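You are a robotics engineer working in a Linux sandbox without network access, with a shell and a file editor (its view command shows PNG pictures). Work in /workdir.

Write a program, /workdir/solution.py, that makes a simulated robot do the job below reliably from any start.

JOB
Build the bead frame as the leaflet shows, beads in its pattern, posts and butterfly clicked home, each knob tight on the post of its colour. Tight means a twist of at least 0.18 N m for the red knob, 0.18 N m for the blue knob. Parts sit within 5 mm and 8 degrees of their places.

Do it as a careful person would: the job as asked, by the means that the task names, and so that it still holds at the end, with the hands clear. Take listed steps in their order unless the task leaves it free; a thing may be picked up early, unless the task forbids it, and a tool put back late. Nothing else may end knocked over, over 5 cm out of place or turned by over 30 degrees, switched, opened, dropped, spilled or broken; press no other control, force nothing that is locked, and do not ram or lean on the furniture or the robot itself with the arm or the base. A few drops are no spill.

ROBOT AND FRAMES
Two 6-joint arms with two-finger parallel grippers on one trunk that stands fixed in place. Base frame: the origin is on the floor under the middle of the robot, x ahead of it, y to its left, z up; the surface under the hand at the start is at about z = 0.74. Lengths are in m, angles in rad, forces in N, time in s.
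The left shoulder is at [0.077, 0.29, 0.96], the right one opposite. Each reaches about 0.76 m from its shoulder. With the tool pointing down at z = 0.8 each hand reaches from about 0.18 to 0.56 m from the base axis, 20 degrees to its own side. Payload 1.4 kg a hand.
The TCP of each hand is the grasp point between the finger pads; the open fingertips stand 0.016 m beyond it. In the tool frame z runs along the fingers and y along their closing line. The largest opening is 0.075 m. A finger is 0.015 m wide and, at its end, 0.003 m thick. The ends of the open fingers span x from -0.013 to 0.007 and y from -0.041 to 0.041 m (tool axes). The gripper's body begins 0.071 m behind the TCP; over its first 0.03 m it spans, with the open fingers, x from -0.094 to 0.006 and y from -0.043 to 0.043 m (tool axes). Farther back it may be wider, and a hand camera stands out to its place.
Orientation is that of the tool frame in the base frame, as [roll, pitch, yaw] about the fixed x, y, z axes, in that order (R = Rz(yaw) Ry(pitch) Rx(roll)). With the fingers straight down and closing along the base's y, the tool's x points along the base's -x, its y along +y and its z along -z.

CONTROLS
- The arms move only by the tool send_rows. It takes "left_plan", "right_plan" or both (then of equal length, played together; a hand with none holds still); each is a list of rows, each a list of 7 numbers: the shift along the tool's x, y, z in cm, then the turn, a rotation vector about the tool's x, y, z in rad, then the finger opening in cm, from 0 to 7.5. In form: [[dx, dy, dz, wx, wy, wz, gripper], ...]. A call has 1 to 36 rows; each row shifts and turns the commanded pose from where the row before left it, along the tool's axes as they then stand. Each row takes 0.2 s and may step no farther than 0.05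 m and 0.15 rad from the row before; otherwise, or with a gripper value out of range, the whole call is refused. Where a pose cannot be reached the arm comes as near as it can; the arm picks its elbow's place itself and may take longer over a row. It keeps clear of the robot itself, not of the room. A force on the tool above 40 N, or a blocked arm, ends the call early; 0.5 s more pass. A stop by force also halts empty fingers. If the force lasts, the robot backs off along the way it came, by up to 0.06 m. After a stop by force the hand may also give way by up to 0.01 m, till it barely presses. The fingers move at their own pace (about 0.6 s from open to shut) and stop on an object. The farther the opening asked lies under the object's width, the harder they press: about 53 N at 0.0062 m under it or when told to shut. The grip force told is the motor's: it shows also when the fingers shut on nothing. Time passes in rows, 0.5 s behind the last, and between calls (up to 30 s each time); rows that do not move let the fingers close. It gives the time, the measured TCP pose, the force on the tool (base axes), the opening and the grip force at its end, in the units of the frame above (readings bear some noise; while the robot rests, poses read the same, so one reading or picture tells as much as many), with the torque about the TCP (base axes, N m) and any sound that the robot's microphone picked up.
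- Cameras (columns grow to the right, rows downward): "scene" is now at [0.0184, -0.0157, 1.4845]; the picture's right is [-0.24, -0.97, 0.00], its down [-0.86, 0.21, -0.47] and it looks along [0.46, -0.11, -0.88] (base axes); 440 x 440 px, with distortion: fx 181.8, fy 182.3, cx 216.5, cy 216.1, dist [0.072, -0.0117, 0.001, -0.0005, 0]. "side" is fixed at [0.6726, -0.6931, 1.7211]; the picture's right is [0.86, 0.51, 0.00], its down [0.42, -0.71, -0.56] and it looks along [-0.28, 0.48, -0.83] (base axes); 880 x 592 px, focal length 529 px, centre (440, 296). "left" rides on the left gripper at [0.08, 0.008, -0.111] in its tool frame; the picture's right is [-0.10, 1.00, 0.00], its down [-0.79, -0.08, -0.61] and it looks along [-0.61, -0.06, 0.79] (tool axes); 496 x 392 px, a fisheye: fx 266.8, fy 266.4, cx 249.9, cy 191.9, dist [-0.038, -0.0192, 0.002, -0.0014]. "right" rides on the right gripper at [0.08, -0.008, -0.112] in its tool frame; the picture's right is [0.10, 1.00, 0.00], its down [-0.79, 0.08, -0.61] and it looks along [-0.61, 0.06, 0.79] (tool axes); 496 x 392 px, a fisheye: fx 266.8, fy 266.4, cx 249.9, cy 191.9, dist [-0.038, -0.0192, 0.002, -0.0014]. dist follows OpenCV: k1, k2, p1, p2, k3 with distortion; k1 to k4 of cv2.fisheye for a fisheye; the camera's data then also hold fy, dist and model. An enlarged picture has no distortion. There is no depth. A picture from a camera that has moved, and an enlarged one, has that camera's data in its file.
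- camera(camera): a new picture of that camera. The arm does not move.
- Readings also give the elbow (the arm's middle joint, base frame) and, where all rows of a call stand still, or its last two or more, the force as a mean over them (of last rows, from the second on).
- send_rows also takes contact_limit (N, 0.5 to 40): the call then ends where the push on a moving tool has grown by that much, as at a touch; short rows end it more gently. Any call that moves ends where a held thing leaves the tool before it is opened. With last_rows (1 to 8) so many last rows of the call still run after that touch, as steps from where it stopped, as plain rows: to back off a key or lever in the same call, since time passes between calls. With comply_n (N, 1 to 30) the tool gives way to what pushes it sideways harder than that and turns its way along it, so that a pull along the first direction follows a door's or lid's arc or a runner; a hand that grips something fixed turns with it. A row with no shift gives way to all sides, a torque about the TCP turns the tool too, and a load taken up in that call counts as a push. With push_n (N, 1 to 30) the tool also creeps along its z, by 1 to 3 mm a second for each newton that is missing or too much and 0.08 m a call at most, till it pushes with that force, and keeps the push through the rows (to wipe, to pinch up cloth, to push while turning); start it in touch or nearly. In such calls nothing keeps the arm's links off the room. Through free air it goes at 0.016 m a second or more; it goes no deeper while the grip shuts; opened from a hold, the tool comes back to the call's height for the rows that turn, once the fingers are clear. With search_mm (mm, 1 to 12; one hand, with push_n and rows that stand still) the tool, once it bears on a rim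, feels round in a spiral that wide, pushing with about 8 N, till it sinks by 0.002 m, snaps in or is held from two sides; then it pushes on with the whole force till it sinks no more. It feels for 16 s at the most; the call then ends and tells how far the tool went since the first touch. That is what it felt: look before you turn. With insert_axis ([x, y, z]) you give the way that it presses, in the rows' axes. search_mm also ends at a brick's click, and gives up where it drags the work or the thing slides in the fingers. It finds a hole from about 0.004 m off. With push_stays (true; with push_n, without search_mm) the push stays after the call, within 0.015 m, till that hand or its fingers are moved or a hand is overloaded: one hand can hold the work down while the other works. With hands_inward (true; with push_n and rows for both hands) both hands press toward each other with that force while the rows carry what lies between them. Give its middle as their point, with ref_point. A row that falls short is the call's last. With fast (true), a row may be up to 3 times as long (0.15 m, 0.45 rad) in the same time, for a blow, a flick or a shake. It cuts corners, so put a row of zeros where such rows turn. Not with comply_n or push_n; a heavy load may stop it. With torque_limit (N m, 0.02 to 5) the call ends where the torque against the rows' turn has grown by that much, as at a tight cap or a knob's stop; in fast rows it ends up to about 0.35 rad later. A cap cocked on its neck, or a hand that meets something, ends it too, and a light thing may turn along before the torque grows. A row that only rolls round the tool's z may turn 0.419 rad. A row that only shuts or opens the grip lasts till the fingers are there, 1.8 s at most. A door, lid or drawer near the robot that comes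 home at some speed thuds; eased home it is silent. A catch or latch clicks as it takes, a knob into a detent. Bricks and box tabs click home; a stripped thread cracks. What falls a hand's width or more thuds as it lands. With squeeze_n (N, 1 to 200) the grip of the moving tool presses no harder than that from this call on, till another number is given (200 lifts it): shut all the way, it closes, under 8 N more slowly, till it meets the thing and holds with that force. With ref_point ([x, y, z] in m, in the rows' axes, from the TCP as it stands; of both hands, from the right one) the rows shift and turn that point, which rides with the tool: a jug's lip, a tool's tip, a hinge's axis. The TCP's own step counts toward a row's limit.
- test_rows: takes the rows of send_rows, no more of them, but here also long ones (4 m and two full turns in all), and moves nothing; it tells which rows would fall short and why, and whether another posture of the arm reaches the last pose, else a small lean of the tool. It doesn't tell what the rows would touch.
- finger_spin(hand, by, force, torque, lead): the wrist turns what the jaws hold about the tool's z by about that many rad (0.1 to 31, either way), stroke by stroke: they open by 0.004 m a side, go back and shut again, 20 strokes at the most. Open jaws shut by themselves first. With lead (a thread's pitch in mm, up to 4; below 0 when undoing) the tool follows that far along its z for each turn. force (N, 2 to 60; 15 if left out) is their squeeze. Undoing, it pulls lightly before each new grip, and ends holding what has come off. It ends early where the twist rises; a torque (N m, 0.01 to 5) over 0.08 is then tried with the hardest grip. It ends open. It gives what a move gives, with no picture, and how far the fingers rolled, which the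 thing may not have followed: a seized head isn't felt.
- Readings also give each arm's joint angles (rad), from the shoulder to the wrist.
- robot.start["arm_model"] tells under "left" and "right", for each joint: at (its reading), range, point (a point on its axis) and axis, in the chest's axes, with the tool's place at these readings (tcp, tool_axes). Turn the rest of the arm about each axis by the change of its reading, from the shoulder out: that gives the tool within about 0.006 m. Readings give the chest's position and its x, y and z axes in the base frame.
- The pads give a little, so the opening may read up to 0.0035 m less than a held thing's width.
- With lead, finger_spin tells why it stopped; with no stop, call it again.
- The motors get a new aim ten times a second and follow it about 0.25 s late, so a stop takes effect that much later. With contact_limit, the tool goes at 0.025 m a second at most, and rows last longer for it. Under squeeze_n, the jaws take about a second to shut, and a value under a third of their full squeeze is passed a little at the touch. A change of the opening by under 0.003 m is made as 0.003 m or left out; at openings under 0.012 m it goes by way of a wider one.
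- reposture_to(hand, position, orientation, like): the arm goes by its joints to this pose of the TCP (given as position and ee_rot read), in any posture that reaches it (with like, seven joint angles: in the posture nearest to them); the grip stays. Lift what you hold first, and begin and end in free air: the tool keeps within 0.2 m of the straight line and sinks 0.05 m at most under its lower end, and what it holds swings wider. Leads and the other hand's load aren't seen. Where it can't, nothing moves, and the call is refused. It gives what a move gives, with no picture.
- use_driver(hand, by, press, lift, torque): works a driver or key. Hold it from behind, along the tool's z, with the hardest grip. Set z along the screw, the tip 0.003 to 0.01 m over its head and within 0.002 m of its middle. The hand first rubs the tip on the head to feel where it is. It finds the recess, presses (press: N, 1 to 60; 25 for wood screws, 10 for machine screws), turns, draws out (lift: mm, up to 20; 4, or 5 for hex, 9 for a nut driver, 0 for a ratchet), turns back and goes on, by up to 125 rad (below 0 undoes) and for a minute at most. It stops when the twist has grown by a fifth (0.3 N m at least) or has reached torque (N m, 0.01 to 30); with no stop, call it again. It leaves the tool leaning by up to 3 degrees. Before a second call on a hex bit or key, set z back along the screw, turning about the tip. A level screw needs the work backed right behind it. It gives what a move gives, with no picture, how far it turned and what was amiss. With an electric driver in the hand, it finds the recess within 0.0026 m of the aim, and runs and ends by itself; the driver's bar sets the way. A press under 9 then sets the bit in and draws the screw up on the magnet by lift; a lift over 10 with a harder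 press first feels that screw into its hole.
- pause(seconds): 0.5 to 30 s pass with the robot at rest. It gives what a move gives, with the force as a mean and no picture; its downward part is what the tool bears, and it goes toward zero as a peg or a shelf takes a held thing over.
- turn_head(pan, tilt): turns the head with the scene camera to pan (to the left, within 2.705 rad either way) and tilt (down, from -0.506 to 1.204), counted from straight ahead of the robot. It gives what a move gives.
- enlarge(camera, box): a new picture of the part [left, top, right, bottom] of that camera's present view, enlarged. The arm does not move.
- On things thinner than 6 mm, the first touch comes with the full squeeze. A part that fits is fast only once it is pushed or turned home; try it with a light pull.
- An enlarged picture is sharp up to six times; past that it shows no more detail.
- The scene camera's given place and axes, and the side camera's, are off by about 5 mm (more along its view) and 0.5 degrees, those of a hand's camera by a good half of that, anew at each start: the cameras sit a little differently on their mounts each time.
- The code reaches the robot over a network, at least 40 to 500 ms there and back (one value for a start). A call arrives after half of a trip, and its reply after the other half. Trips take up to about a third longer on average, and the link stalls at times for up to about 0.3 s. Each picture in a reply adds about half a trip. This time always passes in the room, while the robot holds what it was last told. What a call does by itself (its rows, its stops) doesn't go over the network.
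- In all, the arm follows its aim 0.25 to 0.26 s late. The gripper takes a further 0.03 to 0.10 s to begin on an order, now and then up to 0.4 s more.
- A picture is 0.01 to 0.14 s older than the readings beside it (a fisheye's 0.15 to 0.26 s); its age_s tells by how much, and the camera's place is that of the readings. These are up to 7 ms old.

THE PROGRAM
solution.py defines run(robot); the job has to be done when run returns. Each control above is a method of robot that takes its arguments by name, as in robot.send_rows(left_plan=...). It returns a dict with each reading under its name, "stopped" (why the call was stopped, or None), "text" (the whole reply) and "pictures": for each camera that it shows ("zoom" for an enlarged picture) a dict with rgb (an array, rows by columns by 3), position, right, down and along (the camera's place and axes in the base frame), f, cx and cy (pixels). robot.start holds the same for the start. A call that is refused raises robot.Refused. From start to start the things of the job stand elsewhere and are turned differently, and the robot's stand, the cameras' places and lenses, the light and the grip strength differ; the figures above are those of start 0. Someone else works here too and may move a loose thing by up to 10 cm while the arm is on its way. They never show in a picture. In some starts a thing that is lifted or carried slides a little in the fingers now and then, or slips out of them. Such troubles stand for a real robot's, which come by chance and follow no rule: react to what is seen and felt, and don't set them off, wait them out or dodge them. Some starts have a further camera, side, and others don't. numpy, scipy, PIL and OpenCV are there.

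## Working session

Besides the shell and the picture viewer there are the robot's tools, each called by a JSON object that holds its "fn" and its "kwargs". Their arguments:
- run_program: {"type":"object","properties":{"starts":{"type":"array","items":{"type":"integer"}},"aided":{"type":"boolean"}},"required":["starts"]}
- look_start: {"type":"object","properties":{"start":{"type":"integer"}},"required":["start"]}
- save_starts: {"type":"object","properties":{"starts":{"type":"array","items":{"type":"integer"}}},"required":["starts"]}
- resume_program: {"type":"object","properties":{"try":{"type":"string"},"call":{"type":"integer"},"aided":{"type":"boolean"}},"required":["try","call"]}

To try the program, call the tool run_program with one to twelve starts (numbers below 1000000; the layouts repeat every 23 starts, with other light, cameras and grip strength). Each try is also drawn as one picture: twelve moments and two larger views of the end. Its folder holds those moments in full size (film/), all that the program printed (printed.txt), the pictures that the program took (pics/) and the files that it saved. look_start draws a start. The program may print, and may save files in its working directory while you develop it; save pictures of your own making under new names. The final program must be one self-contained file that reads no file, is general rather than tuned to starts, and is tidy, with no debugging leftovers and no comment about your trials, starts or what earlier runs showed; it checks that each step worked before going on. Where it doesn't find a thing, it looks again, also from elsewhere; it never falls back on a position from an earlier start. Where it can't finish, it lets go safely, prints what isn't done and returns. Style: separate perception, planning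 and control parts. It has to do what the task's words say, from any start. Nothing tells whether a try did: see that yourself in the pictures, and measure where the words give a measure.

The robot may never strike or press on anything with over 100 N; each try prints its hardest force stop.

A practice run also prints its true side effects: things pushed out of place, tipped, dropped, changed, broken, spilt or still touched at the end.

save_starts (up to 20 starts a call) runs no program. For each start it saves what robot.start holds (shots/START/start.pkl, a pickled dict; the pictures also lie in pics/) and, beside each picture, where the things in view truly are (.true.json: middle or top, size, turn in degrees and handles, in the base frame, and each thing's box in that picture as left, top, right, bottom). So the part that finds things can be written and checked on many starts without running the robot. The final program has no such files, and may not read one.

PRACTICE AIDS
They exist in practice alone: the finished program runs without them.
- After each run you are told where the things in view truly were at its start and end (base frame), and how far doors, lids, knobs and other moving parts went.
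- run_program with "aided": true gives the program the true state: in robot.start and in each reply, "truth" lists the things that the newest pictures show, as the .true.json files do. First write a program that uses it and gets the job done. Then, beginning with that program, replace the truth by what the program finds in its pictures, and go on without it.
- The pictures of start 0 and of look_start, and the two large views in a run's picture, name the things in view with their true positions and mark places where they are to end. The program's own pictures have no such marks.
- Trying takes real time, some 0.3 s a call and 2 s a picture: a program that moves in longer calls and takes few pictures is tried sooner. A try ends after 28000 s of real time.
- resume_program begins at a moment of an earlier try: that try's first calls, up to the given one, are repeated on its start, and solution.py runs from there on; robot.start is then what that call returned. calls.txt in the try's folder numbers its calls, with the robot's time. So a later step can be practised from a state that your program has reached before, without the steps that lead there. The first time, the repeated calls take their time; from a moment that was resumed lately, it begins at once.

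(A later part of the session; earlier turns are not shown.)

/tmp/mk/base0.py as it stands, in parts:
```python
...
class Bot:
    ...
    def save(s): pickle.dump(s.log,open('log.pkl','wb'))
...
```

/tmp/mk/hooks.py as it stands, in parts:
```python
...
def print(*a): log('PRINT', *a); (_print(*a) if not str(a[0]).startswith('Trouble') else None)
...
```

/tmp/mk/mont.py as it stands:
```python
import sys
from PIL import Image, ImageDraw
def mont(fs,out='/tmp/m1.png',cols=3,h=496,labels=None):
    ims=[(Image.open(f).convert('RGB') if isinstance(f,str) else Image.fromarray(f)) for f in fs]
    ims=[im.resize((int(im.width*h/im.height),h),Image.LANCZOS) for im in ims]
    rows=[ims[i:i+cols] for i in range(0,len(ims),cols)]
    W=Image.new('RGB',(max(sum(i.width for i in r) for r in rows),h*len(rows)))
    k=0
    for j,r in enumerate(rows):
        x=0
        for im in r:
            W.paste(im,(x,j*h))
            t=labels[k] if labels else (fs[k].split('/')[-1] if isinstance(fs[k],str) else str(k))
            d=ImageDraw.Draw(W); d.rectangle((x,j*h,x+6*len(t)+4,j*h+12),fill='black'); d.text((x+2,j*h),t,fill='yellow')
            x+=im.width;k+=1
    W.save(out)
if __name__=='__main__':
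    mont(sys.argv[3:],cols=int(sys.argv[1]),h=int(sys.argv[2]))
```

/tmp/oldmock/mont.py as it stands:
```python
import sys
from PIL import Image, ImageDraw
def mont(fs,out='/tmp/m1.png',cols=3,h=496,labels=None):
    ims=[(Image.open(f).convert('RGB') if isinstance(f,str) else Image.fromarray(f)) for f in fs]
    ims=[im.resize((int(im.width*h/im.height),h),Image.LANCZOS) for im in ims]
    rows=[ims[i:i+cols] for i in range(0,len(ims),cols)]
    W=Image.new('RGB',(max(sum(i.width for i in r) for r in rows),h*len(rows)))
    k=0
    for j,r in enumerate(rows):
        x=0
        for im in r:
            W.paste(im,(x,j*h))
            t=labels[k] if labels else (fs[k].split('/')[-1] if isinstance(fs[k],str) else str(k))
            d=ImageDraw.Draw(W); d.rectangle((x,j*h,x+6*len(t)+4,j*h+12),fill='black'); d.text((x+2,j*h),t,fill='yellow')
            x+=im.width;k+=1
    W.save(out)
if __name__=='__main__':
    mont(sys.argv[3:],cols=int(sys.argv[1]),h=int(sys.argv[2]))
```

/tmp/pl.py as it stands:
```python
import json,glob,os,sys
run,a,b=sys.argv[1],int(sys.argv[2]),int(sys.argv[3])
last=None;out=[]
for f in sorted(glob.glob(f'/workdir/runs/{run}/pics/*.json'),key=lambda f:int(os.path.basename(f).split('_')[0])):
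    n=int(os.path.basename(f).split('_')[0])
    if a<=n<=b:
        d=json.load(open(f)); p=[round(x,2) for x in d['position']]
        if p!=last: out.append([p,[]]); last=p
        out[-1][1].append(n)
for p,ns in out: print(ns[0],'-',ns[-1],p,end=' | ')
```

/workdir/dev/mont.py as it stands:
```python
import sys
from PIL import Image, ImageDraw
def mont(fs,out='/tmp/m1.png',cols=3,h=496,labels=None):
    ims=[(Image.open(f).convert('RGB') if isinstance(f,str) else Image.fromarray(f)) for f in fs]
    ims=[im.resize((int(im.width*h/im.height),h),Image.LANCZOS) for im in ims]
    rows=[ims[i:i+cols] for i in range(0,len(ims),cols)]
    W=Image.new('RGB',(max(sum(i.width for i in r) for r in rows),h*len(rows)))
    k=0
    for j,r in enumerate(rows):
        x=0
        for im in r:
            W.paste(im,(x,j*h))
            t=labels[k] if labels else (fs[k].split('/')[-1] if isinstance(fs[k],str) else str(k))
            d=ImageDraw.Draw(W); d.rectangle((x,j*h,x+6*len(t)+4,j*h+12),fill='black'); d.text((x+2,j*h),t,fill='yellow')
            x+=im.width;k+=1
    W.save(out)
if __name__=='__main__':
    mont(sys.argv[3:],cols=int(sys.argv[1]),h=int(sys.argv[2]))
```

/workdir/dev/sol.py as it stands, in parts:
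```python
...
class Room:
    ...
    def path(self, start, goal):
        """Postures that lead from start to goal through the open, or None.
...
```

{"fn": "run_program", "kwargs": {"starts": [238,243,244,245,246,247,248,249,250,251,252,261]}}

```text
start 238: the program ran to its end; ended at 1909 s after 1389 calls; force stops 0; side effects: none; picture: runs/056_start238/film.png
truly, at the start (base frame, m): frame base middle [0.299, -0.36, 0.762], turned 93.0 degrees; wooden rod middle [0.466, 0.005, 0.827], turned -176.0 degrees; wooden rod middle [0.471, -0.059, 0.827], turned -176.0 degrees; wooden rod middle [0.475, -0.124, 0.827], turned -176.0 degrees; ball bead middle [0.26, -0.123, 0.757], turned -52.0 degrees; ball bead middle [0.513, -0.278, 0.757], turned 117.0 degrees; ball bead middle [0.337, 0.171, 0.757], turned 170.0 degrees; cube bead middle [0.328, -0.105, 0.757], turned 174.0 degrees; cube bead middle [0.659, -0.036, 0.757], turned 119.0 degrees; cube bead middle [0.39, -0.101, 0.757], turned 32.0 degrees; drum bead middle [0.372, 0.0, 0.757], turned 141.0 degrees; drum bead middle [0.673, 0.053, 0.757], turned 166.0 degrees; drum bead middle [0.239, 0.104, 0.757], turned -49.0 degrees; top rail middle [0.24, -0.727, 0.754], turned 104.0 degrees; red post middle [0.448, -0.649, 0.843], turned -83.0 degrees; red knob middle [0.528, -0.4, 0.75], turned 86.0 degrees
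truly, at the end (base frame, m): frame base middle [0.337, -0.34, 0.762], turned 89.0 degrees; wooden rod middle [0.339, -0.277, 0.842], turned 156.0 degrees; wooden rod middle [0.337, -0.341, 0.842], turned 116.0 degrees; wooden rod middle [0.336, -0.404, 0.842], turned 145.0 degrees; ball bead middle [0.338, -0.341, 0.836], turned 66.0 degrees; ball bead middle [0.34, -0.277, 0.871], turned 104.0 degrees; ball bead middle [0.337, -0.404, 0.801], turned 96.0 degrees; cube bead middle [0.338, -0.34, 0.801], turned -176.0 degrees; cube bead middle [0.336, -0.403, 0.871], turned -1.0 degrees; cube bead middle [0.339, -0.276, 0.836], turned 89.0 degrees; drum bead middle [0.338, -0.277, 0.801], turned 76.0 degrees; drum bead middle [0.337, -0.342, 0.871], turned -169.0 degrees; drum bead middle [0.337, -0.404, 0.836], turned -156.0 degrees; top rail middle [0.338, -0.341, 0.926], turned 89.0 degrees; red post middle [0.334, -0.475, 0.858], turned -1.0 degrees; red knob middle [0.334, -0.475, 0.951], turned 173.0 degrees
Trouble: the butterfly lies beyond the reach of that grasp.
The bead frame is built.

start 243: the program ran to its end; ended at 1864 s after 1510 calls; force stops 0; side effects: none; picture: runs/056_start243/film.png
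truly, at the start (base frame, m): frame base middle [0.521, -0.108, 0.762], turned -90.0 degrees; wooden rod middle [0.641, 0.274, 0.827], turned -160.0 degrees; wooden rod middle [0.664, 0.213, 0.827], turned -160.0 degrees; wooden rod middle [0.686, 0.152, 0.827], turned -160.0 degrees; ball bead middle [0.387, -0.065, 0.757], turned 73.0 degrees; ball bead middle [0.523, 0.109, 0.757], turned -71.0 degrees; ball bead middle [0.467, 0.262, 0.757], turned 96.0 degrees; cube bead middle [0.335, 0.349, 0.757], turned 37.0 degrees; cube bead middle [0.389, 0.264, 0.757], turned 87.0 degrees; cube bead middle [0.449, 0.373, 0.757], turned 119.0 degrees; drum bead middle [0.309, -0.071, 0.757], turned 22.0 degrees; drum bead middle [0.342, 0.089, 0.757], turned -144.0 degrees; drum bead middle [0.463, 0.195, 0.757], turned -158.0 degrees; top rail middle [0.363, -0.33, 0.754], turned -83.0 degrees; red post middle [0.589, -0.373, 0.843], turned -91.0 degrees; red knob middle [0.277, -0.3, 0.75], turned 25.0 degrees
truly, at the end (base frame, m): frame base middle [0.343, 0.049, 0.762], turned -91.0 degrees; wooden rod middle [0.344, 0.113, 0.842], turned 70.0 degrees; wooden rod middle [0.343, 0.049, 0.842], turned 103.0 degrees; wooden rod middle [0.342, -0.015, 0.842], turned -160.0 degrees; ball bead middle [0.342, -0.016, 0.871], turned 150.0 degrees; ball bead middle [0.344, 0.049, 0.836], turned -62.0 degrees; ball bead middle [0.344, 0.112, 0.801], turned 85.0 degrees; cube bead middle [0.343, 0.114, 0.871], turned -1.0 degrees; cube bead middle [0.343, 0.048, 0.801], turned 179.0 degrees; cube bead middle [0.342, -0.016, 0.836], turned 89.0 degrees; drum bead middle [0.343, 0.05, 0.871], turned 16.0 degrees; drum bead middle [0.341, -0.016, 0.801], turned -131.0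 degrees; drum bead middle [0.344, 0.114, 0.836], turned -157.0 degrees; top rail middle [0.343, 0.05, 0.926], turned 89.0 degrees; red post middle [0.345, 0.184, 0.858], turned -1.0 degrees; red knob middle [0.345, 0.184, 0.951], turned 35.0 degrees
Trouble: the base has been moved.
The bead frame is built.

start 244: the program ran to its end; ended at 1810 s after 1534 calls; force stops 0; side effects: none; picture: runs/056_start244/film.png
truly, at the start (base frame, m): frame base middle [0.533, -0.077, 0.762], turned -90.0 degrees; wooden rod middle [0.606, 0.308, 0.827], turned 165.0 degrees; wooden rod middle [0.589, 0.245, 0.827], turned 165.0 degrees; wooden rod middle [0.573, 0.182, 0.827], turned 165.0 degrees; ball bead middle [0.401, 0.14, 0.757], turned -167.0 degrees; ball bead middle [0.335, -0.125, 0.757], turned 6.0 degrees; ball bead middle [0.311, 0.016, 0.757], turned 135.0 degrees; cube bead middle [0.313, 0.305, 0.757], turned -34.0 degrees; cube bead middle [0.464, 0.315, 0.757], turned 134.0 degrees; cube bead middle [0.41, -0.098, 0.757], turned -89.0 degrees; drum bead middle [0.331, 0.169, 0.757], turned 173.0 degrees; drum bead middle [0.421, 0.397, 0.757], turned -72.0 degrees; drum bead middle [0.421, 0.208, 0.757], turned -81.0 degrees; top rail middle [0.317, -0.339, 0.754], turned 101.0 degrees; red post middle [0.522, -0.32, 0.843], turned -85.0 degrees; red knob middle [0.43, -0.351, 0.75], turned 76.0 degrees
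truly, at the end (base frame, m): frame base middle [0.337, 0.002, 0.762], turned -89.0 degrees; wooden rod middle [0.338, -0.062, 0.842], turned 165.0 degrees; wooden rod middle [0.337, 0.002, 0.842], turned 138.0 degrees; wooden rod middle [0.335, 0.066, 0.842], turned 170.0 degrees; ball bead middle [0.336, 0.003, 0.836], turned 151.0 degrees; ball bead middle [0.337, -0.063, 0.871], turned -14.0 degrees; ball bead middle [0.336, 0.065, 0.801], turned -136.0 degrees; cube bead middle [0.335, 0.065, 0.871], turned 1.0 degrees; cube bead middle [0.339, -0.063, 0.836], turned 91.0 degrees; cube bead middle [0.337, 0.003, 0.801], turned -89.0 degrees; drum bead middle [0.337, -0.063, 0.801], turned -158.0 degrees; drum bead middle [0.335, 0.065, 0.836], turned 113.0 degrees; drum bead middle [0.338, 0.002, 0.871], turned 121.0 degrees; top rail middle [0.337, 0.002, 0.926], turned -89.0 degrees; red post middle [0.334, 0.137, 0.858], turned 1.0 degrees; red knob middle [0.334, 0.137, 0.951], turned -139.0 degrees
The bead frame is built.

start 245: the program ran to its end; ended at 1897 s after 1613 calls; force stops 0; side effects: none; picture: runs/056_start245/film.png
truly, at the start (base frame, m): frame base middle [0.47, -0.078, 0.762], turned 89.0 degrees; wooden rod middle [0.564, 0.359, 0.827], turned 175.0 degrees; wooden rod middle [0.558, 0.295, 0.827], turned 175.0 degrees; wooden rod middle [0.553, 0.23, 0.827], turned 175.0 degrees; ball bead middle [0.47, 0.188, 0.757], turned 16.0 degrees; ball bead middle [0.299, -0.141, 0.757], turned -154.0 degrees; ball bead middle [0.324, -0.059, 0.757], turned 122.0 degrees; cube bead middle [0.508, 0.451, 0.757], turned 29.0 degrees; cube bead middle [0.347, 0.05, 0.757], turned -146.0 degrees; cube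 bead middle [0.301, 0.251, 0.757], turned -139.0 degrees; drum bead middle [0.335, 0.391, 0.757], turned -103.0 degrees; drum bead middle [0.377, 0.14, 0.757], turned -17.0 degrees; drum bead middle [0.421, 0.331, 0.757], turned -60.0 degrees; top rail middle [0.339, -0.35, 0.754], turned -93.0 degrees; red post middle [0.576, -0.333, 0.843], turned -93.0 degrees; red knob middle [0.482, -0.404, 0.75], turned -30.0 degrees
truly, at the end (base frame, m): frame base middle [0.345, 0.039, 0.762], turned 87.0 degrees; wooden rod middle [0.348, 0.102, 0.842], turned -171.0 degrees; wooden rod middle [0.345, 0.038, 0.842], turned -143.0 degrees; wooden rod middle [0.341, -0.026, 0.842], turned -169.0 degrees; ball bead middle [0.344, 0.039, 0.836], turned 4.0 degrees; ball bead middle [0.34, -0.025, 0.801], turned -53.0 degrees; ball bead middle [0.347, 0.103, 0.871], turned -148.0 degrees; cube bead middle [0.341, -0.026, 0.871], turned -5.0 degrees; cube bead middle [0.344, 0.039, 0.801], turned 177.0 degrees; cube bead middle [0.347, 0.103, 0.836], turned 176.0 degrees; drum bead middle [0.341, -0.026, 0.836], turned -72.0 degrees; drum bead middle [0.347, 0.102, 0.801], turned -58.0 degrees; drum bead middle [0.344, 0.038, 0.871], turned -101.0 degrees; top rail middle [0.345, 0.038, 0.926], turned 87.0 degrees; red post middle [0.338, -0.096, 0.858], turned -3.0 degrees; red knob middle [0.338, -0.096, 0.951], turned 38.0 degrees
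Trouble: the cube is not where it was seen.
Trouble: the blue knob is not where it was seen.
Trouble: the blue knob is not where it was seen.
Trouble: the blue knob is not where it was seen.
The bead frame is built.

start 246: the program ran to its end; ended at 2515 s after 1653 calls; force stops 0; side effects: none; picture: runs/056_start246/film.png
truly, at the start (base frame, m): frame base middle [0.512, -0.074, 0.762], turned -89.0 degrees; wooden rod middle [0.639, 0.3, 0.827], turned -166.0 degrees; wooden rod middle [0.655, 0.237, 0.827], turned -166.0 degrees; wooden rod middle [0.671, 0.174, 0.827], turned -166.0 degrees; ball bead middle [0.381, -0.043, 0.757], turned -124.0 degrees; ball bead middle [0.358, 0.122, 0.757], turned 154.0 degrees; ball bead middle [0.312, 0.383, 0.757], turned 15.0 degrees; cube bead middle [0.546, 0.296, 0.757], turned -76.0 degrees; cube bead middle [0.479, 0.436, 0.757], turned -129.0 degrees; cube bead middle [0.3, -0.08, 0.757], turned 113.0 degrees; drum bead middle [0.537, 0.195, 0.757], turned 123.0 degrees; drum bead middle [0.305, 0.009, 0.757], turned 164.0 degrees; drum bead middle [0.394, 0.324, 0.757], turned -62.0 degrees; top rail middle [0.313, -0.419, 0.754], turned 105.0 degrees; red post middle [0.451, -0.384, 0.843], turned -86.0 degrees; red knob middle [0.299, -0.15, 0.75], turned -140.0 degrees
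truly, at the end (base frame, m): frame base middle [0.34, 0.037, 0.762], turned -87.0 degrees; wooden rod middle [0.337, 0.101, 0.842], turned 81.0 degrees; wooden rod middle [0.34, 0.037, 0.842], turned 92.0 degrees; wooden rod middle [0.343, -0.027, 0.842], turned -177.0 degrees; ball bead middle [0.34, 0.036, 0.836], turned 81.0 degrees; ball bead middle [0.336, 0.101, 0.801], turned -117.0 degrees; ball bead middle [0.343, -0.028, 0.871], turned -164.0 degrees; cube bead middle [0.34, 0.036, 0.801], turned -87.0 degrees; cube bead middle [0.344, -0.027, 0.836], turned -180.0 degrees; cube bead middle [0.337, 0.1, 0.871], turned -87.0 degrees; drum bead middle [0.338, 0.1, 0.836], turned 76.0 degrees; drum bead middle [0.343, -0.028, 0.801], turned -157.0 degrees; drum bead middle [0.339, 0.037, 0.871], turned 170.0 degrees; top rail middle [0.34, 0.038, 0.926], turned -87.0 degrees; red post middle [0.334, 0.172, 0.858], turned 92.0 degrees; red knob middle [0.334, 0.172, 0.951], turned -44.0 degrees
Trouble: the cube has slipped out of the right hand.
The bead frame is built.

start 247: the program ran to its end; ended at 1888 s after 1561 calls; force stops 0; side effects: none; picture: runs/056_start247/film.png
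truly, at the start (base frame, m): frame base middle [0.502, -0.17, 0.762], turned -91.0 degrees; wooden rod middle [0.584, 0.194, 0.827], turned 180.0 degrees; wooden rod middle [0.584, 0.129, 0.827], turned 180.0 degrees; wooden rod middle [0.584, 0.064, 0.827], turned 180.0 degrees; ball bead middle [0.501, 0.119, 0.757], turned 57.0 degrees; ball bead middle [0.298, -0.153, 0.757], turned -166.0 degrees; ball bead middle [0.566, 0.313, 0.757], turned 17.0 degrees; cube bead middle [0.309, 0.205, 0.757], turned 30.0 degrees; cube bead middle [0.384, 0.375, 0.757], turned 53.0 degrees; cube bead middle [0.494, 0.042, 0.757], turned 152.0 degrees; drum bead middle [0.365, -0.042, 0.757], turned 143.0 degrees; drum bead middle [0.41, 0.193, 0.757], turned 1.0 degrees; drum bead middle [0.749, 0.211, 0.757], turned 54.0 degrees; top rail middle [0.336, -0.488, 0.754], turned -71.0 degrees; red post middle [0.539, -0.413, 0.843], turned -116.0 degrees; red knob middle [0.613, -0.161, 0.75], turned 91.0 degrees
truly, at the end (base frame, m): frame base middle [0.352, -0.046, 0.762], turned -86.0 degrees; wooden rod middle [0.348, 0.018, 0.842], turned 54.0 degrees; wooden rod middle [0.352, -0.045, 0.842], turned 72.0 degrees; wooden rod middle [0.356, -0.109, 0.842], turned 95.0 degrees; ball bead middle [0.352, -0.045, 0.836], turned 76.0 degrees; ball bead middle [0.348, 0.018, 0.801], turned -157.0 degrees; ball bead middle [0.357, -0.108, 0.871], turned -7.0 degrees; cube bead middle [0.348, 0.019, 0.871], turned 94.0 degrees; cube bead middle [0.353, -0.046, 0.801], turned -87.0 degrees; cube bead middle [0.357, -0.11, 0.836], turned -176.0 degrees; drum bead middle [0.357, -0.11, 0.801], turned -157.0 degrees; drum bead middle [0.348, 0.018, 0.836], turned 6.0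 degrees; drum bead middle [0.351, -0.046, 0.871], turned 84.0 degrees; top rail middle [0.352, -0.045, 0.926], turned 94.0 degrees; red post middle [0.344, 0.089, 0.858], turned 4.0 degrees; red knob middle [0.344, 0.089, 0.951], turned -1.0 degrees
Trouble: the base has slipped out of the right hand.
The bead frame is built.

start 248: the program ran to its end; ended at 1817 s after 1553 calls; force stops 0; side effects: none; picture: runs/056_start248/film.png
truly, at the start (base frame, m): frame base middle [0.489, -0.011, 0.762], turned -94.0 degrees; wooden rod middle [0.501, 0.393, 0.827], turned -174.0 degrees; wooden rod middle [0.509, 0.328, 0.827], turned -174.0 degrees; wooden rod middle [0.516, 0.264, 0.827], turned -174.0 degrees; ball bead middle [0.322, 0.171, 0.757], turned -10.0 degrees; ball bead middle [0.402, 0.248, 0.757], turned 83.0 degrees; ball bead middle [0.617, 0.41, 0.757], turned -81.0 degrees; cube bead middle [0.411, 0.322, 0.757], turned 151.0 degrees; cube bead middle [0.317, 0.299, 0.757], turned 99.0 degrees; cube bead middle [0.243, 0.107, 0.757], turned 92.0 degrees; drum bead middle [0.35, 0.086, 0.757], turned 73.0 degrees; drum bead middle [0.367, 0.439, 0.757], turned -125.0 degrees; drum bead middle [0.269, 0.422, 0.757], turned 137.0 degrees; top rail middle [0.326, -0.4, 0.754], turned -81.0 degrees; red post middle [0.53, -0.302, 0.843], turned -62.0 degrees; red knob middle [0.369, 0.022, 0.75], turned 90.0 degrees
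truly, at the end (base frame, m): frame base middle [0.309, 0.015, 0.762], turned -89.0 degrees; wooden rod middle [0.307, 0.079, 0.842], turned 0.0 degrees; wooden rod middle [0.309, 0.015, 0.842], turned 5.0 degrees; wooden rod middle [0.311, -0.049, 0.842], turned 148.0 degrees; ball bead middle [0.308, 0.016, 0.836], turned -146.0 degrees; ball bead middle [0.308, 0.078, 0.801], turned 82.0 degrees; ball bead middle [0.312, -0.048, 0.871], turned -56.0 degrees; cube bead middle [0.311, -0.05, 0.836], turned 0.0 degrees; cube bead middle [0.308, 0.079, 0.871], turned 1.0 degrees; cube bead middle [0.309, 0.014, 0.801], turned 1.0 degrees; drum bead middle [0.307, 0.08, 0.836], turned -120.0 degrees; drum bead middle [0.309, 0.014, 0.871], turned -173.0 degrees; drum bead middle [0.31, -0.05, 0.801], turned 20.0 degrees; top rail middle [0.309, 0.015, 0.926], turned 91.0 degrees; red post middle [0.306, 0.15, 0.858], turned 92.0 degrees; red knob middle [0.306, 0.149, 0.951], turned -139.0 degrees
Trouble: the red knob is not where it was seen.
Trouble: the rod is not where it was seen.
Trouble: the rod is not where it was seen.
The bead frame is built.

start 249: the program ran to its end; ended at 1992 s after 1658 calls; force stops 0; side effects: none; picture: runs/056_start249/film.png
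truly, at the start (base frame, m): frame base middle [0.535, -0.038, 0.762], turned -95.0 degrees; wooden rod middle [0.569, 0.335, 0.827], turned 173.0 degrees; wooden rod middle [0.561, 0.271, 0.827], turned 173.0 degrees; wooden rod middle [0.554, 0.206, 0.827], turned 173.0 degrees; ball bead middle [0.316, 0.472, 0.757], turned 55.0 degrees; ball bead middle [0.363, 0.073, 0.757], turned 53.0 degrees; ball bead middle [0.396, 0.227, 0.757], turned 133.0 degrees; cube bead middle [0.575, 0.448, 0.757], turned 86.0 degrees; cube bead middle [0.402, -0.002, 0.757], turned 171.0 degrees; cube bead middle [0.702, 0.161, 0.757], turned 68.0 degrees; drum bead middle [0.309, 0.163, 0.757], turned 41.0 degrees; drum bead middle [0.341, 0.339, 0.757], turned -15.0 degrees; drum bead middle [0.478, 0.334, 0.757], turned 89.0 degrees; top rail middle [0.375, -0.219, 0.754], turned -94.0 degrees; red post middle [0.539, -0.363, 0.843], turned -110.0 degrees; red knob middle [0.296, -0.049, 0.75], turned 148.0 degrees
truly, at the end (base frame, m): frame base middle [0.341, -0.014, 0.762], turned -91.0 degrees; wooden rod middle [0.34, -0.078, 0.842], turned 87.0 degrees; wooden rod middle [0.342, 0.05, 0.842], turned 59.0 degrees; wooden rod middle [0.341, -0.014, 0.842], turned 55.0 degrees; ball bead middle [0.34, -0.077, 0.871], turned -120.0 degrees; ball bead middle [0.341, 0.049, 0.801], turned -12.0 degrees; ball bead middle [0.34, -0.014, 0.836], turned -14.0 degrees; cube bead middle [0.34, -0.078, 0.836], turned 89.0 degrees; cube bead middle [0.341, -0.014, 0.801], turned 89.0 degrees; cube bead middle [0.342, 0.051, 0.871], turned -1.0 degrees; drum bead middle [0.34, -0.014, 0.871], turned 131.0 degrees; drum bead middle [0.339, -0.078, 0.801], turned -13.0 degrees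; drum bead middle [0.341, 0.051, 0.836], turned 83.0 degrees; top rail middle [0.341, -0.013, 0.926], turned 89.0 degrees; red post middle [0.343, 0.121, 0.858], turned 0.0 degrees; red knob middle [0.343, 0.121, 0.951], turned 37.0 degrees
Trouble: the base has slipped out of the right hand.
Trouble: the base has slipped out of the right hand.
The bead frame is built.

start 250: the program ran to its end; ended at 1708 s after 1561 calls; force stops 0; side effects: none; picture: runs/056_start250/film.png
truly, at the start (base frame, m): frame base middle [0.5, -0.005, 0.762], turned -90.0 degrees; wooden rod middle [0.607, 0.411, 0.827], turned 171.0 degrees; wooden rod middle [0.597, 0.347, 0.827], turned 171.0 degrees; wooden rod middle [0.588, 0.282, 0.827], turned 171.0 degrees; ball bead middle [0.451, 0.318, 0.757], turned 86.0 degrees; ball bead middle [0.364, -0.069, 0.757], turned 80.0 degrees; ball bead middle [0.387, 0.459, 0.757], turned 127.0 degrees; cube bead middle [0.355, 0.159, 0.757], turned -163.0 degrees; cube bead middle [0.499, 0.494, 0.757], turned 139.0 degrees; cube bead middle [0.378, 0.019, 0.757], turned -82.0 degrees; drum bead middle [0.326, 0.246, 0.757], turned -24.0 degrees; drum bead middle [0.413, 0.246, 0.757], turned 10.0 degrees; drum bead middle [0.495, 0.212, 0.757], turned -67.0 degrees; top rail middle [0.313, -0.279, 0.754], turned -81.0 degrees; red post middle [0.663, -0.277, 0.843], turned -94.0 degrees; red knob middle [0.523, -0.234, 0.75], turned 169.0 degrees
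truly, at the end (base frame, m): frame base middle [0.348, 0.001, 0.762], turned -90.0 degrees; wooden rod middle [0.348, -0.063, 0.842], turned 143.0 degrees; wooden rod middle [0.348, 0.001, 0.842], turned 59.0 degrees; wooden rod middle [0.348, 0.066, 0.842], turned 48.0 degrees; ball bead middle [0.349, 0.066, 0.801], turned 80.0 degrees; ball bead middle [0.349, -0.063, 0.871], turned 17.0 degrees; ball bead middle [0.347, 0.001, 0.836], turned -69.0 degrees; cube bead middle [0.347, 0.001, 0.801], turned 179.0 degrees; cube bead middle [0.349, 0.065, 0.871], turned 180.0 degrees; cube bead middle [0.348, -0.063, 0.836], turned 180.0 degrees; drum bead middle [0.349, 0.001, 0.871], turned 173.0 degrees; drum bead middle [0.348, -0.064, 0.801], turned 28.0 degrees; drum bead middle [0.349, 0.066, 0.836], turned -78.0 degrees; top rail middle [0.348, 0.002, 0.926], turned 90.0 degrees; red post middle [0.349, 0.136, 0.858], turned -91.0 degrees; red knob middle [0.349, 0.136, 0.951], turned 81.0 degrees
The bead frame is built.

start 251: the program ran to its end; ended at 1764 s after 1588 calls; force stops 0; side effects: none; picture: runs/056_start251/film.png
truly, at the start (base frame, m): frame base middle [0.528, -0.144, 0.762], turned 99.0 degrees; wooden rod middle [0.575, 0.23, 0.827], turned 176.0 degrees; wooden rod middle [0.571, 0.165, 0.827], turned 176.0 degrees; wooden rod middle [0.567, 0.1, 0.827], turned 176.0 degrees; ball bead middle [0.36, 0.303, 0.757], turned 104.0 degrees; ball bead middle [0.472, 0.258, 0.757], turned 29.0 degrees; ball bead middle [0.341, -0.036, 0.757], turned -21.0 degrees; cube bead middle [0.36, -0.133, 0.757], turned -174.0 degrees; cube bead middle [0.358, 0.369, 0.757], turned 21.0 degrees; cube bead middle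 [0.696, 0.285, 0.757], turned -67.0 degrees; drum bead middle [0.363, 0.107, 0.757], turned -117.0 degrees; drum bead middle [0.35, 0.19, 0.757], turned -87.0 degrees; drum bead middle [0.534, 0.364, 0.757], turned -58.0 degrees; top rail middle [0.364, -0.429, 0.754], turned 89.0 degrees; red post middle [0.6, -0.418, 0.843], turned -102.0 degrees; red knob middle [0.299, -0.176, 0.75], turned -35.0 degrees
truly, at the end (base frame, m): frame base middle [0.345, 0.017, 0.762], turned 83.0 degrees; wooden rod middle [0.338, -0.047, 0.842], turned 164.0 degrees; wooden rod middle [0.345, 0.017, 0.842], turned -138.0 degrees; wooden rod middle [0.353, 0.08, 0.842], turned 178.0 degrees; ball bead middle [0.345, 0.017, 0.836], turned 23.0 degrees; ball bead middle [0.353, 0.08, 0.871], turned -62.0 degrees; ball bead middle [0.337, -0.047, 0.801], turned 114.0 degrees; cube bead middle [0.345, 0.018, 0.801], turned -97.0 degrees; cube bead middle [0.352, 0.08, 0.836], turned 80.0 degrees; cube bead middle [0.339, -0.047, 0.871], turned -97.0 degrees; drum bead middle [0.353, 0.081, 0.801], turned 120.0 degrees; drum bead middle [0.345, 0.018, 0.871], turned -86.0 degrees; drum bead middle [0.338, -0.046, 0.836], turned 167.0 degrees; top rail middle [0.345, 0.016, 0.926], turned -97.0 degrees; red post middle [0.329, -0.117, 0.858], turned -97.0 degrees; red knob middle [0.329, -0.117, 0.951], turned -102.0 degrees
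Trouble: the drum is not where it was seen.
The bead frame is built.

start 252: the program ran to its end; ended at 2026 s after 1584 calls; force stops 0; side effects: none; picture: runs/056_start252/film.png
truly, at the start (base frame, m): frame base middle [0.509, -0.142, 0.762], turned -78.0 degrees; wooden rod middle [0.58, 0.235, 0.827], turned 180.0 degrees; wooden rod middle [0.58, 0.17, 0.827], turned 180.0 degrees; wooden rod middle [0.58, 0.105, 0.827], turned 180.0 degrees; ball bead middle [0.392, 0.218, 0.757], turned 59.0 degrees; ball bead middle [0.494, 0.25, 0.757], turned 111.0 degrees; ball bead middle [0.496, 0.155, 0.757], turned 176.0 degrees; cube bead middle [0.323, 0.294, 0.757], turned 63.0 degrees; cube bead middle [0.334, -0.067, 0.757], turned 57.0 degrees; cube bead middle [0.436, 0.081, 0.757], turned -177.0 degrees; drum bead middle [0.486, 0.321, 0.757], turned -7.0 degrees; drum bead middle [0.682, 0.279, 0.757], turned -57.0 degrees; drum bead middle [0.316, 0.19, 0.757], turned 55.0 degrees; top rail middle [0.322, -0.334, 0.754], turned -105.0 degrees; red post middle [0.608, -0.423, 0.843], turned -90.0 degrees; red knob middle [0.54, -0.476, 0.75], turned -166.0 degrees
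truly, at the end (base frame, m): frame base middle [0.357, 0.05, 0.762], turned -89.0 degrees; wooden rod middle [0.356, 0.115, 0.842], turned 66.0 degrees; wooden rod middle [0.357, 0.051, 0.842], turned 64.0 degrees; wooden rod middle [0.358, -0.013, 0.842], turned 56.0 degrees; ball bead middle [0.358, -0.013, 0.871], turned -91.0 degrees; ball bead middle [0.357, 0.114, 0.801], turned 125.0 degrees; ball bead middle [0.357, 0.051, 0.836], turned 25.0 degrees; cube bead middle [0.356, 0.114, 0.871], turned 0.0 degrees; cube bead middle [0.356, 0.05, 0.801], turned -179.0 degrees; cube bead middle [0.358, -0.013, 0.836], turned 176.0 degrees; drum bead middle [0.358, -0.013, 0.801], turned -41.0 degrees; drum bead middle [0.357, 0.051, 0.871], turned -124.0 degrees; drum bead middle [0.356, 0.114, 0.836], turned 176.0 degrees; top rail middle [0.357, 0.051, 0.926], turned 91.0 degrees; red post middle [0.356, 0.185, 0.858], turned 1.0 degrees; red knob middle [0.356, 0.185, 0.951], turned 83.0 degrees
Trouble: the butterfly has not stayed where it was put.
The bead frame is built.

start 261: the program ran to its end; ended at 1999 s after 1426 calls; force stops 0; side effects: none; picture: runs/056_start261/film.png
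truly, at the start (base frame, m): frame base middle [0.299, -0.36, 0.762], turned 93.0 degrees; wooden rod middle [0.466, 0.005, 0.827], turned -176.0 degrees; wooden rod middle [0.471, -0.059, 0.827], turned -176.0 degrees; wooden rod middle [0.475, -0.124, 0.827], turned -176.0 degrees; ball bead middle [0.26, -0.123, 0.757], turned -52.0 degrees; ball bead middle [0.513, -0.278, 0.757], turned 117.0 degrees; ball bead middle [0.337, 0.171, 0.757], turned 170.0 degrees; cube bead middle [0.328, -0.105, 0.757], turned 174.0 degrees; cube bead middle [0.659, -0.036, 0.757], turned 119.0 degrees; cube bead middle [0.39, -0.101, 0.757], turned 32.0 degrees; drum bead middle [0.372, 0.0, 0.757], turned 141.0 degrees; drum bead middle [0.673, 0.053, 0.757], turned 166.0 degrees; drum bead middle [0.239, 0.104, 0.757], turned -49.0 degrees; top rail middle [0.24, -0.727, 0.754], turned 104.0 degrees; red post middle [0.448, -0.649, 0.843], turned -83.0 degrees; red knob middle [0.528, -0.4, 0.75], turned 86.0 degrees
truly, at the end (base frame, m): frame base middle [0.33, -0.346, 0.762], turned 88.0 degrees; wooden rod middle [0.331, -0.282, 0.842], turned 132.0 degrees; wooden rod middle [0.33, -0.346, 0.842], turned 148.0 degrees; wooden rod middle [0.328, -0.41, 0.842], turned 133.0 degrees; ball bead middle [0.329, -0.409, 0.801], turned 173.0 degrees; ball bead middle [0.332, -0.282, 0.871], turned -170.0 degrees; ball bead middle [0.329, -0.345, 0.836], turned 18.0 degrees; cube bead middle [0.33, -0.345, 0.801], turned 177.0 degrees; cube bead middle [0.329, -0.41, 0.871], turned 89.0 degrees; cube bead middle [0.332, -0.282, 0.836], turned 88.0 degrees; drum bead middle [0.332, -0.281, 0.801], turned 130.0 degrees; drum bead middle [0.33, -0.345, 0.871], turned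 52.0 degrees; drum bead middle [0.329, -0.409, 0.836], turned -155.0 degrees; top rail middle [0.33, -0.346, 0.926], turned 88.0 degrees; red post middle [0.326, -0.48, 0.858], turned -1.0 degrees; red knob middle [0.326, -0.48, 0.951], turned 169.0 degrees
Trouble: the drum lies beyond the reach of that grasp.
Trouble: the butterfly lies beyond the reach of that grasp.
The bead frame is built.
```

```bash
cd /workdir; python3 - <<'E'
import glob,os,json
from PIL import Image,ImageDraw
S=[238,243,244,245,246,247,248,249,250,251,252,261]
W=330
out=Image.new('RGB',(W*4,W*3))
for i,s in enumerate(S):
    fs=sorted(glob.glob(f'runs/056_start{s}/pics/*.png'),key=lambda f:int(os.path.basename(f).split('_')[0]))
    im=Image.open(fs[-1]).convert('RGB').resize((W,W)); ImageDraw.Draw(im).text((3,3),f'{s} {os.path.basename(fs[-1])} n{len(fs)}',fill=(255,255,0))
    out.paste(im,((i%4)*W,(i//4)*W))
out.save('/tmp/end1.png')
out=Image.new('RGB',(W*4,250*3))
for i,s in enumerate(S):
    f=sorted(glob.glob(f'runs/056_start{s}/film/11_*.png'))[0]
    im=Image.open(f).convert('RGB'); 
    if i==0: print(im.size)
    w,h=im.size
    box=(int(.40*w),int(.38*h),int(.80*w),int(.68*h)) if s in (238,261) else (int(.25*w),int(.40*h),int(.65*w),int(.70*h))
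    im=im.crop(box).resize((W,250),Image.LANCZOS); ImageDraw.Draw(im).text((3,3),f'{s}',fill=(255,255,0))
    out.paste(im,((i%4)*W,(i//4)*250))
out.save('/tmp/end2.png')
E
```

```text
(640, 400)
```

View /tmp/end1.png

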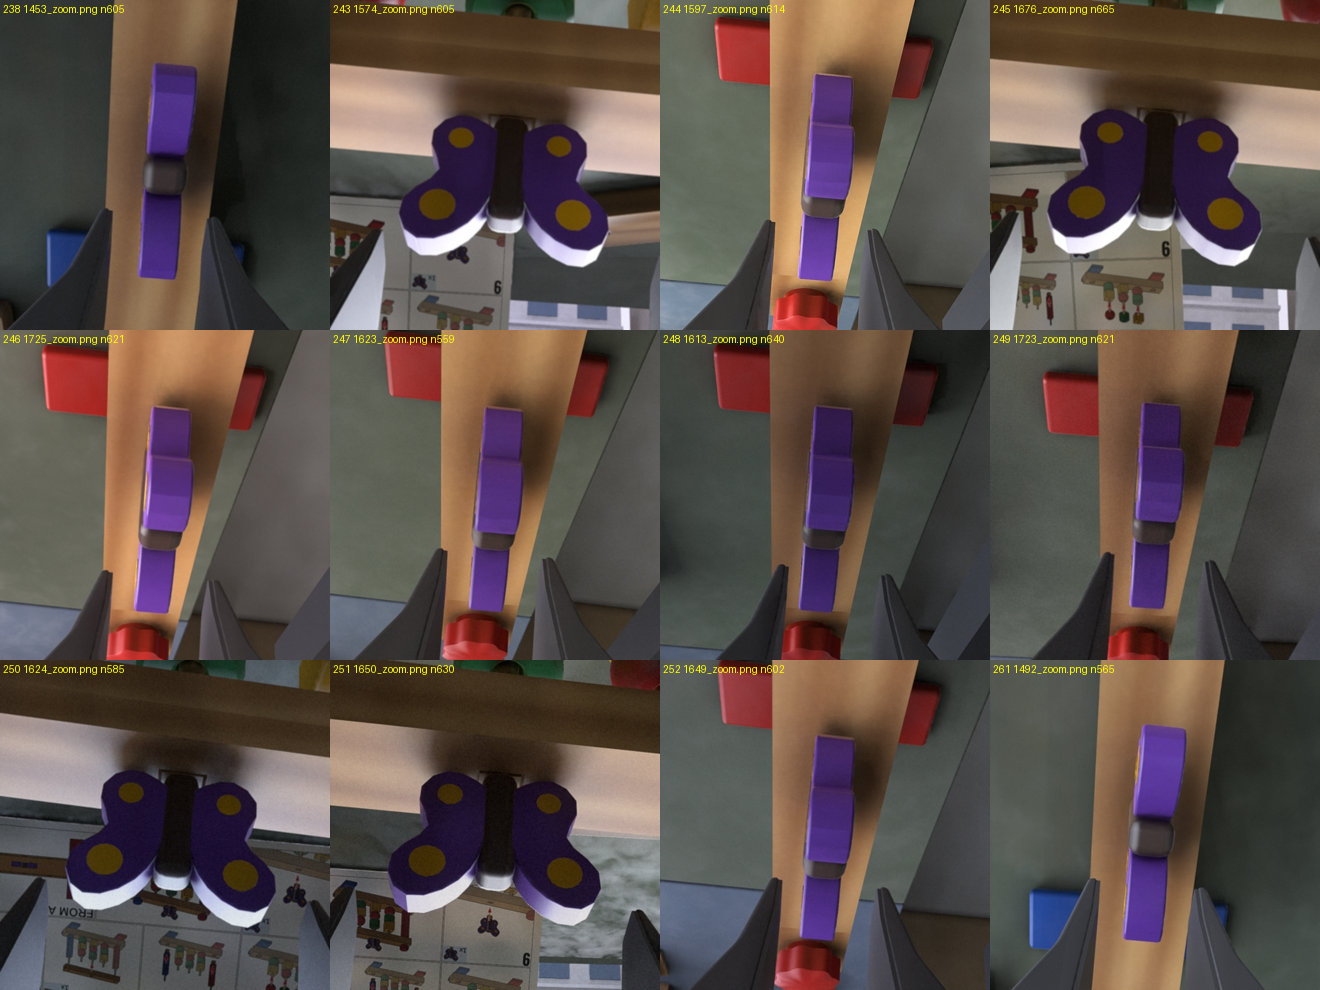

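View /tmp/end2.png

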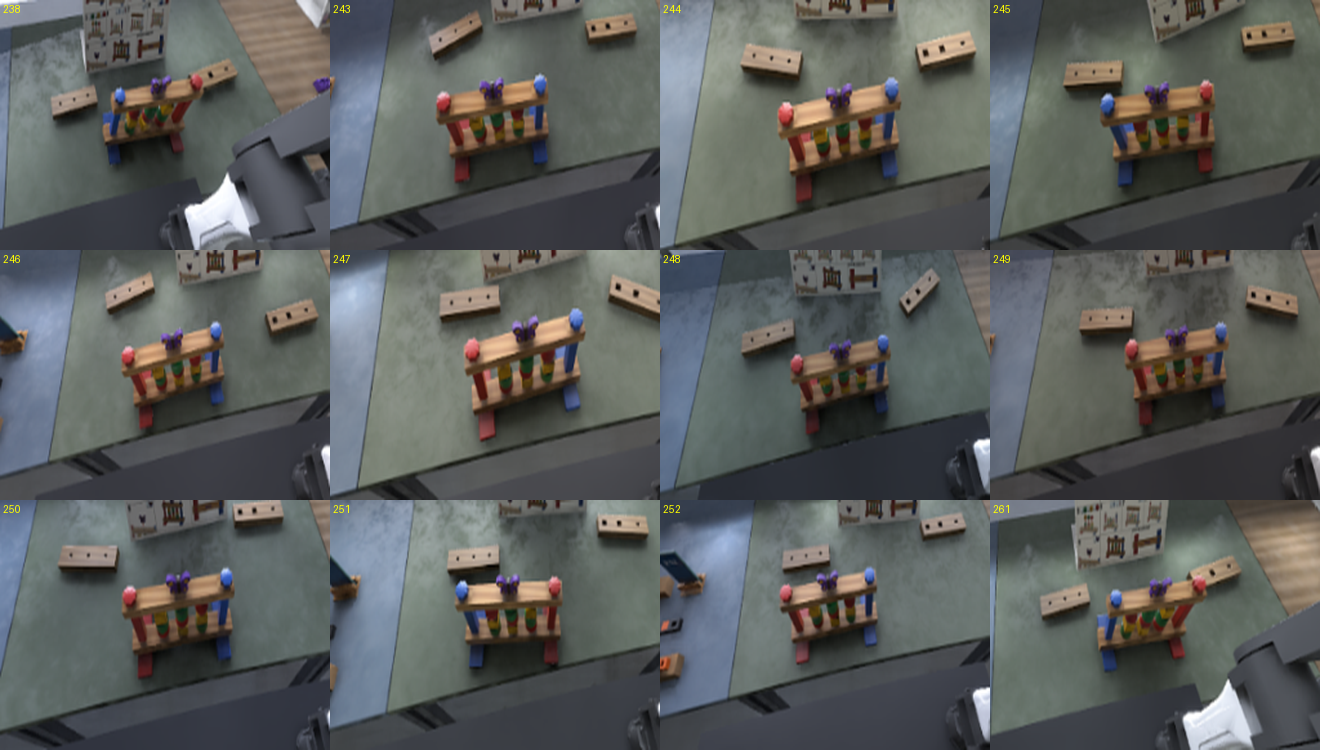

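```bash
cd /workdir && python3 /tmp/pl.py 056_start245 1200 1520 | fold -w 220; echo; echo; python3 /tmp/pl.py 056_start248 80 420 | fold -w 220
```

```text
1205 - 1206 [0.42, -0.15, 1.07] | 1237 - 1241 [0.26, -0.06, 1.11] | 1244 - 1245 [0.68, -0.3, 0.83] | 1258 - 1259 [0.64, -0.28, 0.83] | 1262 - 1263 [0.64, -0.31, 0.86] | 1275 - 1276 [0.59, -0.3, 0.86] | 1280 - 1281 [0.48,
 -0.38, 0.85] | 1283 - 1283 [0.5, -0.38, 0.82] | 1291 - 1292 [0.47, -0.12, 0.82] | 1301 - 1302 [0.47, -0.15, 0.82] | 1306 - 1307 [0.56, 0.11, 0.93] | 1309 - 1311 [0.54, 0.1, 0.9] | 1319 - 1323 [0.4, 0.23, 1.11] | 1326 - 
1340 [0.39, 0.23, 1.1] | 1343 - 1346 [0.39, 0.23, 1.09] | 1349 - 1352 [0.39, 0.22, 1.09] | 1356 - 1360 [0.4, 0.23, 1.11] | 1363 - 1373 [0.4, 0.23, 1.1] | 1376 - 1380 [0.4, 0.23, 1.09] | 1384 - 1387 [0.39, 0.23, 1.08] | 1
391 - 1392 [0.33, 0.09, 1.07] | 1398 - 1399 [0.34, 0.09, 1.07] | 1437 - 1467 [0.33, 0.09, 1.07] | 1473 - 1512 [0.34, 0.09, 1.07] | 

80 - 92 [0.02, -0.01, 1.49] | 99 - 100 [0.19, 0.11, 0.96] | 102 - 102 [0.19, 0.11, 0.94] | 111 - 111 [0.26, 0.53, 0.91] | 121 - 122 [0.27, 0.53, 0.93] | 128 - 129 [0.4, 0.02, 0.94] | 131 - 132 [0.4, 0.02, 0.92] | 141 - 1
41 [0.35, -0.15, 0.9] | 150 - 150 [0.36, -0.15, 0.93] | 154 - 155 [0.27, 0.06, 0.92] | 157 - 158 [0.28, 0.07, 0.89] | 167 - 168 [0.39, -0.19, 0.88] | 178 - 178 [0.39, -0.18, 0.88] | 183 - 184 [0.32, 0.08, 0.95] | 186 - 1
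87 [0.32, 0.08, 0.91] | 193 - 200 [0.02, -0.01, 1.49] | 205 - 206 [0.4, 0.13, 0.9] | 211 - 212 [0.19, 0.04, 0.94] | 214 - 214 [0.19, 0.04, 0.91] | 222 - 223 [0.34, -0.42, 0.9] | 233 - 234 [0.34, -0.43, 0.9] | 239 - 246 [
0.02, -0.01, 1.49] | 252 - 255 [0.49, -0.13, 0.93] | 257 - 262 [0.49, -0.13, 0.91] | 273 - 277 [0.31, -0.08, 0.88] | 286 - 290 [0.31, -0.09, 0.9] | 293 - 293 [0.02, -0.01, 1.49] | 295 - 296 [0.25, 0.15, 0.98] | 297 - 297
 [0.02, -0.01, 1.49] | 299 - 299 [0.16, 0.02, 1.02] | 300 - 300 [0.02, -0.01, 1.49] | 303 - 303 [0.32, 0.04, 1.02] | 304 - 306 [0.02, -0.01, 1.49] | 308 - 309 [0.32, -0.16, 0.93] | 310 - 310 [0.02, -0.01, 1.49] | 313 - 3
13 [0.25, 0.03, 0.96] | 314 - 314 [0.02, -0.01, 1.49] | 316 - 317 [0.45, -0.02, 1.01] | 318 - 318 [0.02, -0.01, 1.49] | 323 - 327 [0.53, 0.32, 1.06] | 334 - 335 [0.52, 0.32, 1.01] | 337 - 342 [0.33, 0.16, 1.03] | 343 - 3
43 [0.02, -0.01, 1.49] | 344 - 344 [0.33, 0.16, 1.03] | 348 - 352 [0.29, 0.16, 1.02] | 353 - 355 [0.29, 0.16, 1.01] | 361 - 365 [0.29, 0.16, 1.06] | 367 - 369 [0.21, 0.07, 0.98] | 370 - 371 [0.21, 0.07, 0.97] | 375 - 375
 [0.52, 0.25, 1.05] | 380 - 387 [0.02, -0.01, 1.49] | 392 - 395 [0.48, 0.24, 1.05] | 403 - 404 [0.48, 0.25, 1.0] | 406 - 409 [0.4, 0.1, 1.02] | 410 - 410 [0.02, -0.01, 1.49] | 411 - 411 [0.4, 0.1, 1.02] | 414 - 415 [0.33
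, 0.1, 1.02] | 417 - 419 [0.33, 0.1, 1.01] | 
```

```bash
cd /workdir && python3 /tmp/pl.py 056_start245 1150 1245 | fold -w 220; echo;  python3 /tmp/pl.py 056_start245 80 300 | fold -w 220; echo; python3 /tmp/pl.py 056_start248 420 520 | fold -w 220
```

```text
1167 - 1167 [0.41, -0.15, 1.07] | 1205 - 1206 [0.42, -0.15, 1.07] | 1237 - 1241 [0.26, -0.06, 1.11] | 1244 - 1245 [0.68, -0.3, 0.83] | 
84 - 91 [0.02, -0.01, 1.49] | 98 - 99 [0.25, 0.31, 0.95] | 101 - 101 [0.26, 0.31, 0.93] | 110 - 111 [0.35, 0.38, 0.91] | 121 - 122 [0.35, 0.37, 0.93] | 126 - 128 [0.31, 0.12, 0.96] | 130 - 130 [0.31, 0.12, 0.93] | 136 - 
143 [0.02, -0.01, 1.49] | 148 - 148 [0.25, 0.07, 0.91] | 152 - 152 [0.31, 0.12, 0.95] | 154 - 154 [0.31, 0.12, 0.92] | 163 - 163 [0.31, 0.43, 0.91] | 173 - 174 [0.31, 0.43, 0.93] | 179 - 179 [0.25, -0.05, 0.96] | 181 - 1
81 [0.25, -0.05, 0.92] | 190 - 199 [0.39, -0.39, 0.91] | 203 - 203 [0.23, -0.11, 0.95] | 205 - 205 [0.23, -0.11, 0.92] | 214 - 223 [0.41, -0.52, 0.9] | 227 - 228 [0.38, 0.02, 0.93] | 230 - 230 [0.38, 0.02, 0.91] | 239 - 
239 [0.24, -0.61, 0.89] | 248 - 248 [0.23, -0.61, 0.9] | 253 - 260 [0.02, -0.01, 1.49] | 266 - 269 [0.48, -0.16, 0.96] | 271 - 274 [0.48, -0.16, 0.93] | 284 - 286 [0.34, -0.06, 0.92] | 296 - 299 [0.34, -0.05, 0.94] | 
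421 - 426 [0.33, 0.1, 1.01] | 434 - 437 [0.34, 0.11, 1.06] | 440 - 442 [0.52, 0.18, 1.06] | 447 - 454 [0.02, -0.01, 1.49] | 460 - 462 [0.55, 0.34, 1.05] | 469 - 469 [0.55, 0.34, 1.0] | 470 - 471 [0.55, 0.34, 1.01] | 473 
- 477 [0.44, -0.01, 1.03] | 478 - 478 [0.02, -0.01, 1.49] | 479 - 479 [0.44, -0.01, 1.03] | 483 - 495 [0.38, -0.01, 1.02] | 497 - 500 [0.38, -0.01, 1.01] | 506 - 510 [0.38, -0.01, 1.06] | 513 - 513 [0.41, 0.34, 0.94] | 5
15 - 515 [0.41, 0.34, 0.9] | 
```

```bash
cd /workdir && python3 /tmp/pl.py 056_start245 1000 1150 | fold -w 220; echo; cd dev; P=../runs/056_start248/pics; PYTHONPATH=.:$PYTHONPATH python3 mont.py 4 330 $P/323_zoom.png $P/375_zoom.png $P/392_zoom.png $P/440_zoom.png $P/441_zoom.png $P/442_zoom.png $P/460_zoom.png $P/461_zoom.png
```

```text
1000 - 1006 [0.02, -0.01, 1.49] | 1012 - 1018 [0.34, -0.12, 1.04] | 1021 - 1021 [0.45, -0.47, 0.95] | 1023 - 1023 [0.45, -0.48, 0.91] | 1031 - 1035 [0.41, -0.15, 1.11] | 1038 - 1048 [0.41, -0.15, 1.09] | 1051 - 1054 [0.4
1, -0.15, 1.07] | 1059 - 1065 [0.41, -0.16, 1.07] | 1071 - 1130 [0.41, -0.15, 1.07] | Traceback (most recent call last):
  File "/workdir/dev/mont.py", line 18, in <module>
    mont(sys.argv[3:],cols=int(sys.argv[1]),h=int(sys.argv[2]))
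    ~~~~^^^^^^^^^^^^^^^^^^^^^^^^^^^^^^^^^^^^^^^^^^^^^^^^^^^^^^^
  File "/workdir/dev/mont.py", line 4, in mont
    ims=[(Image.open(f).convert('RGB') if isinstance(f,str) else Image.fromarray(f)) for f in fs]
          ~~~~~~~~~~^^^
    fp = builtins.open(filename, "rb")
FileNotFoundError: [Errno 2] No such file or directory: '../runs/056_start248/pics/461_zoom.png'
```

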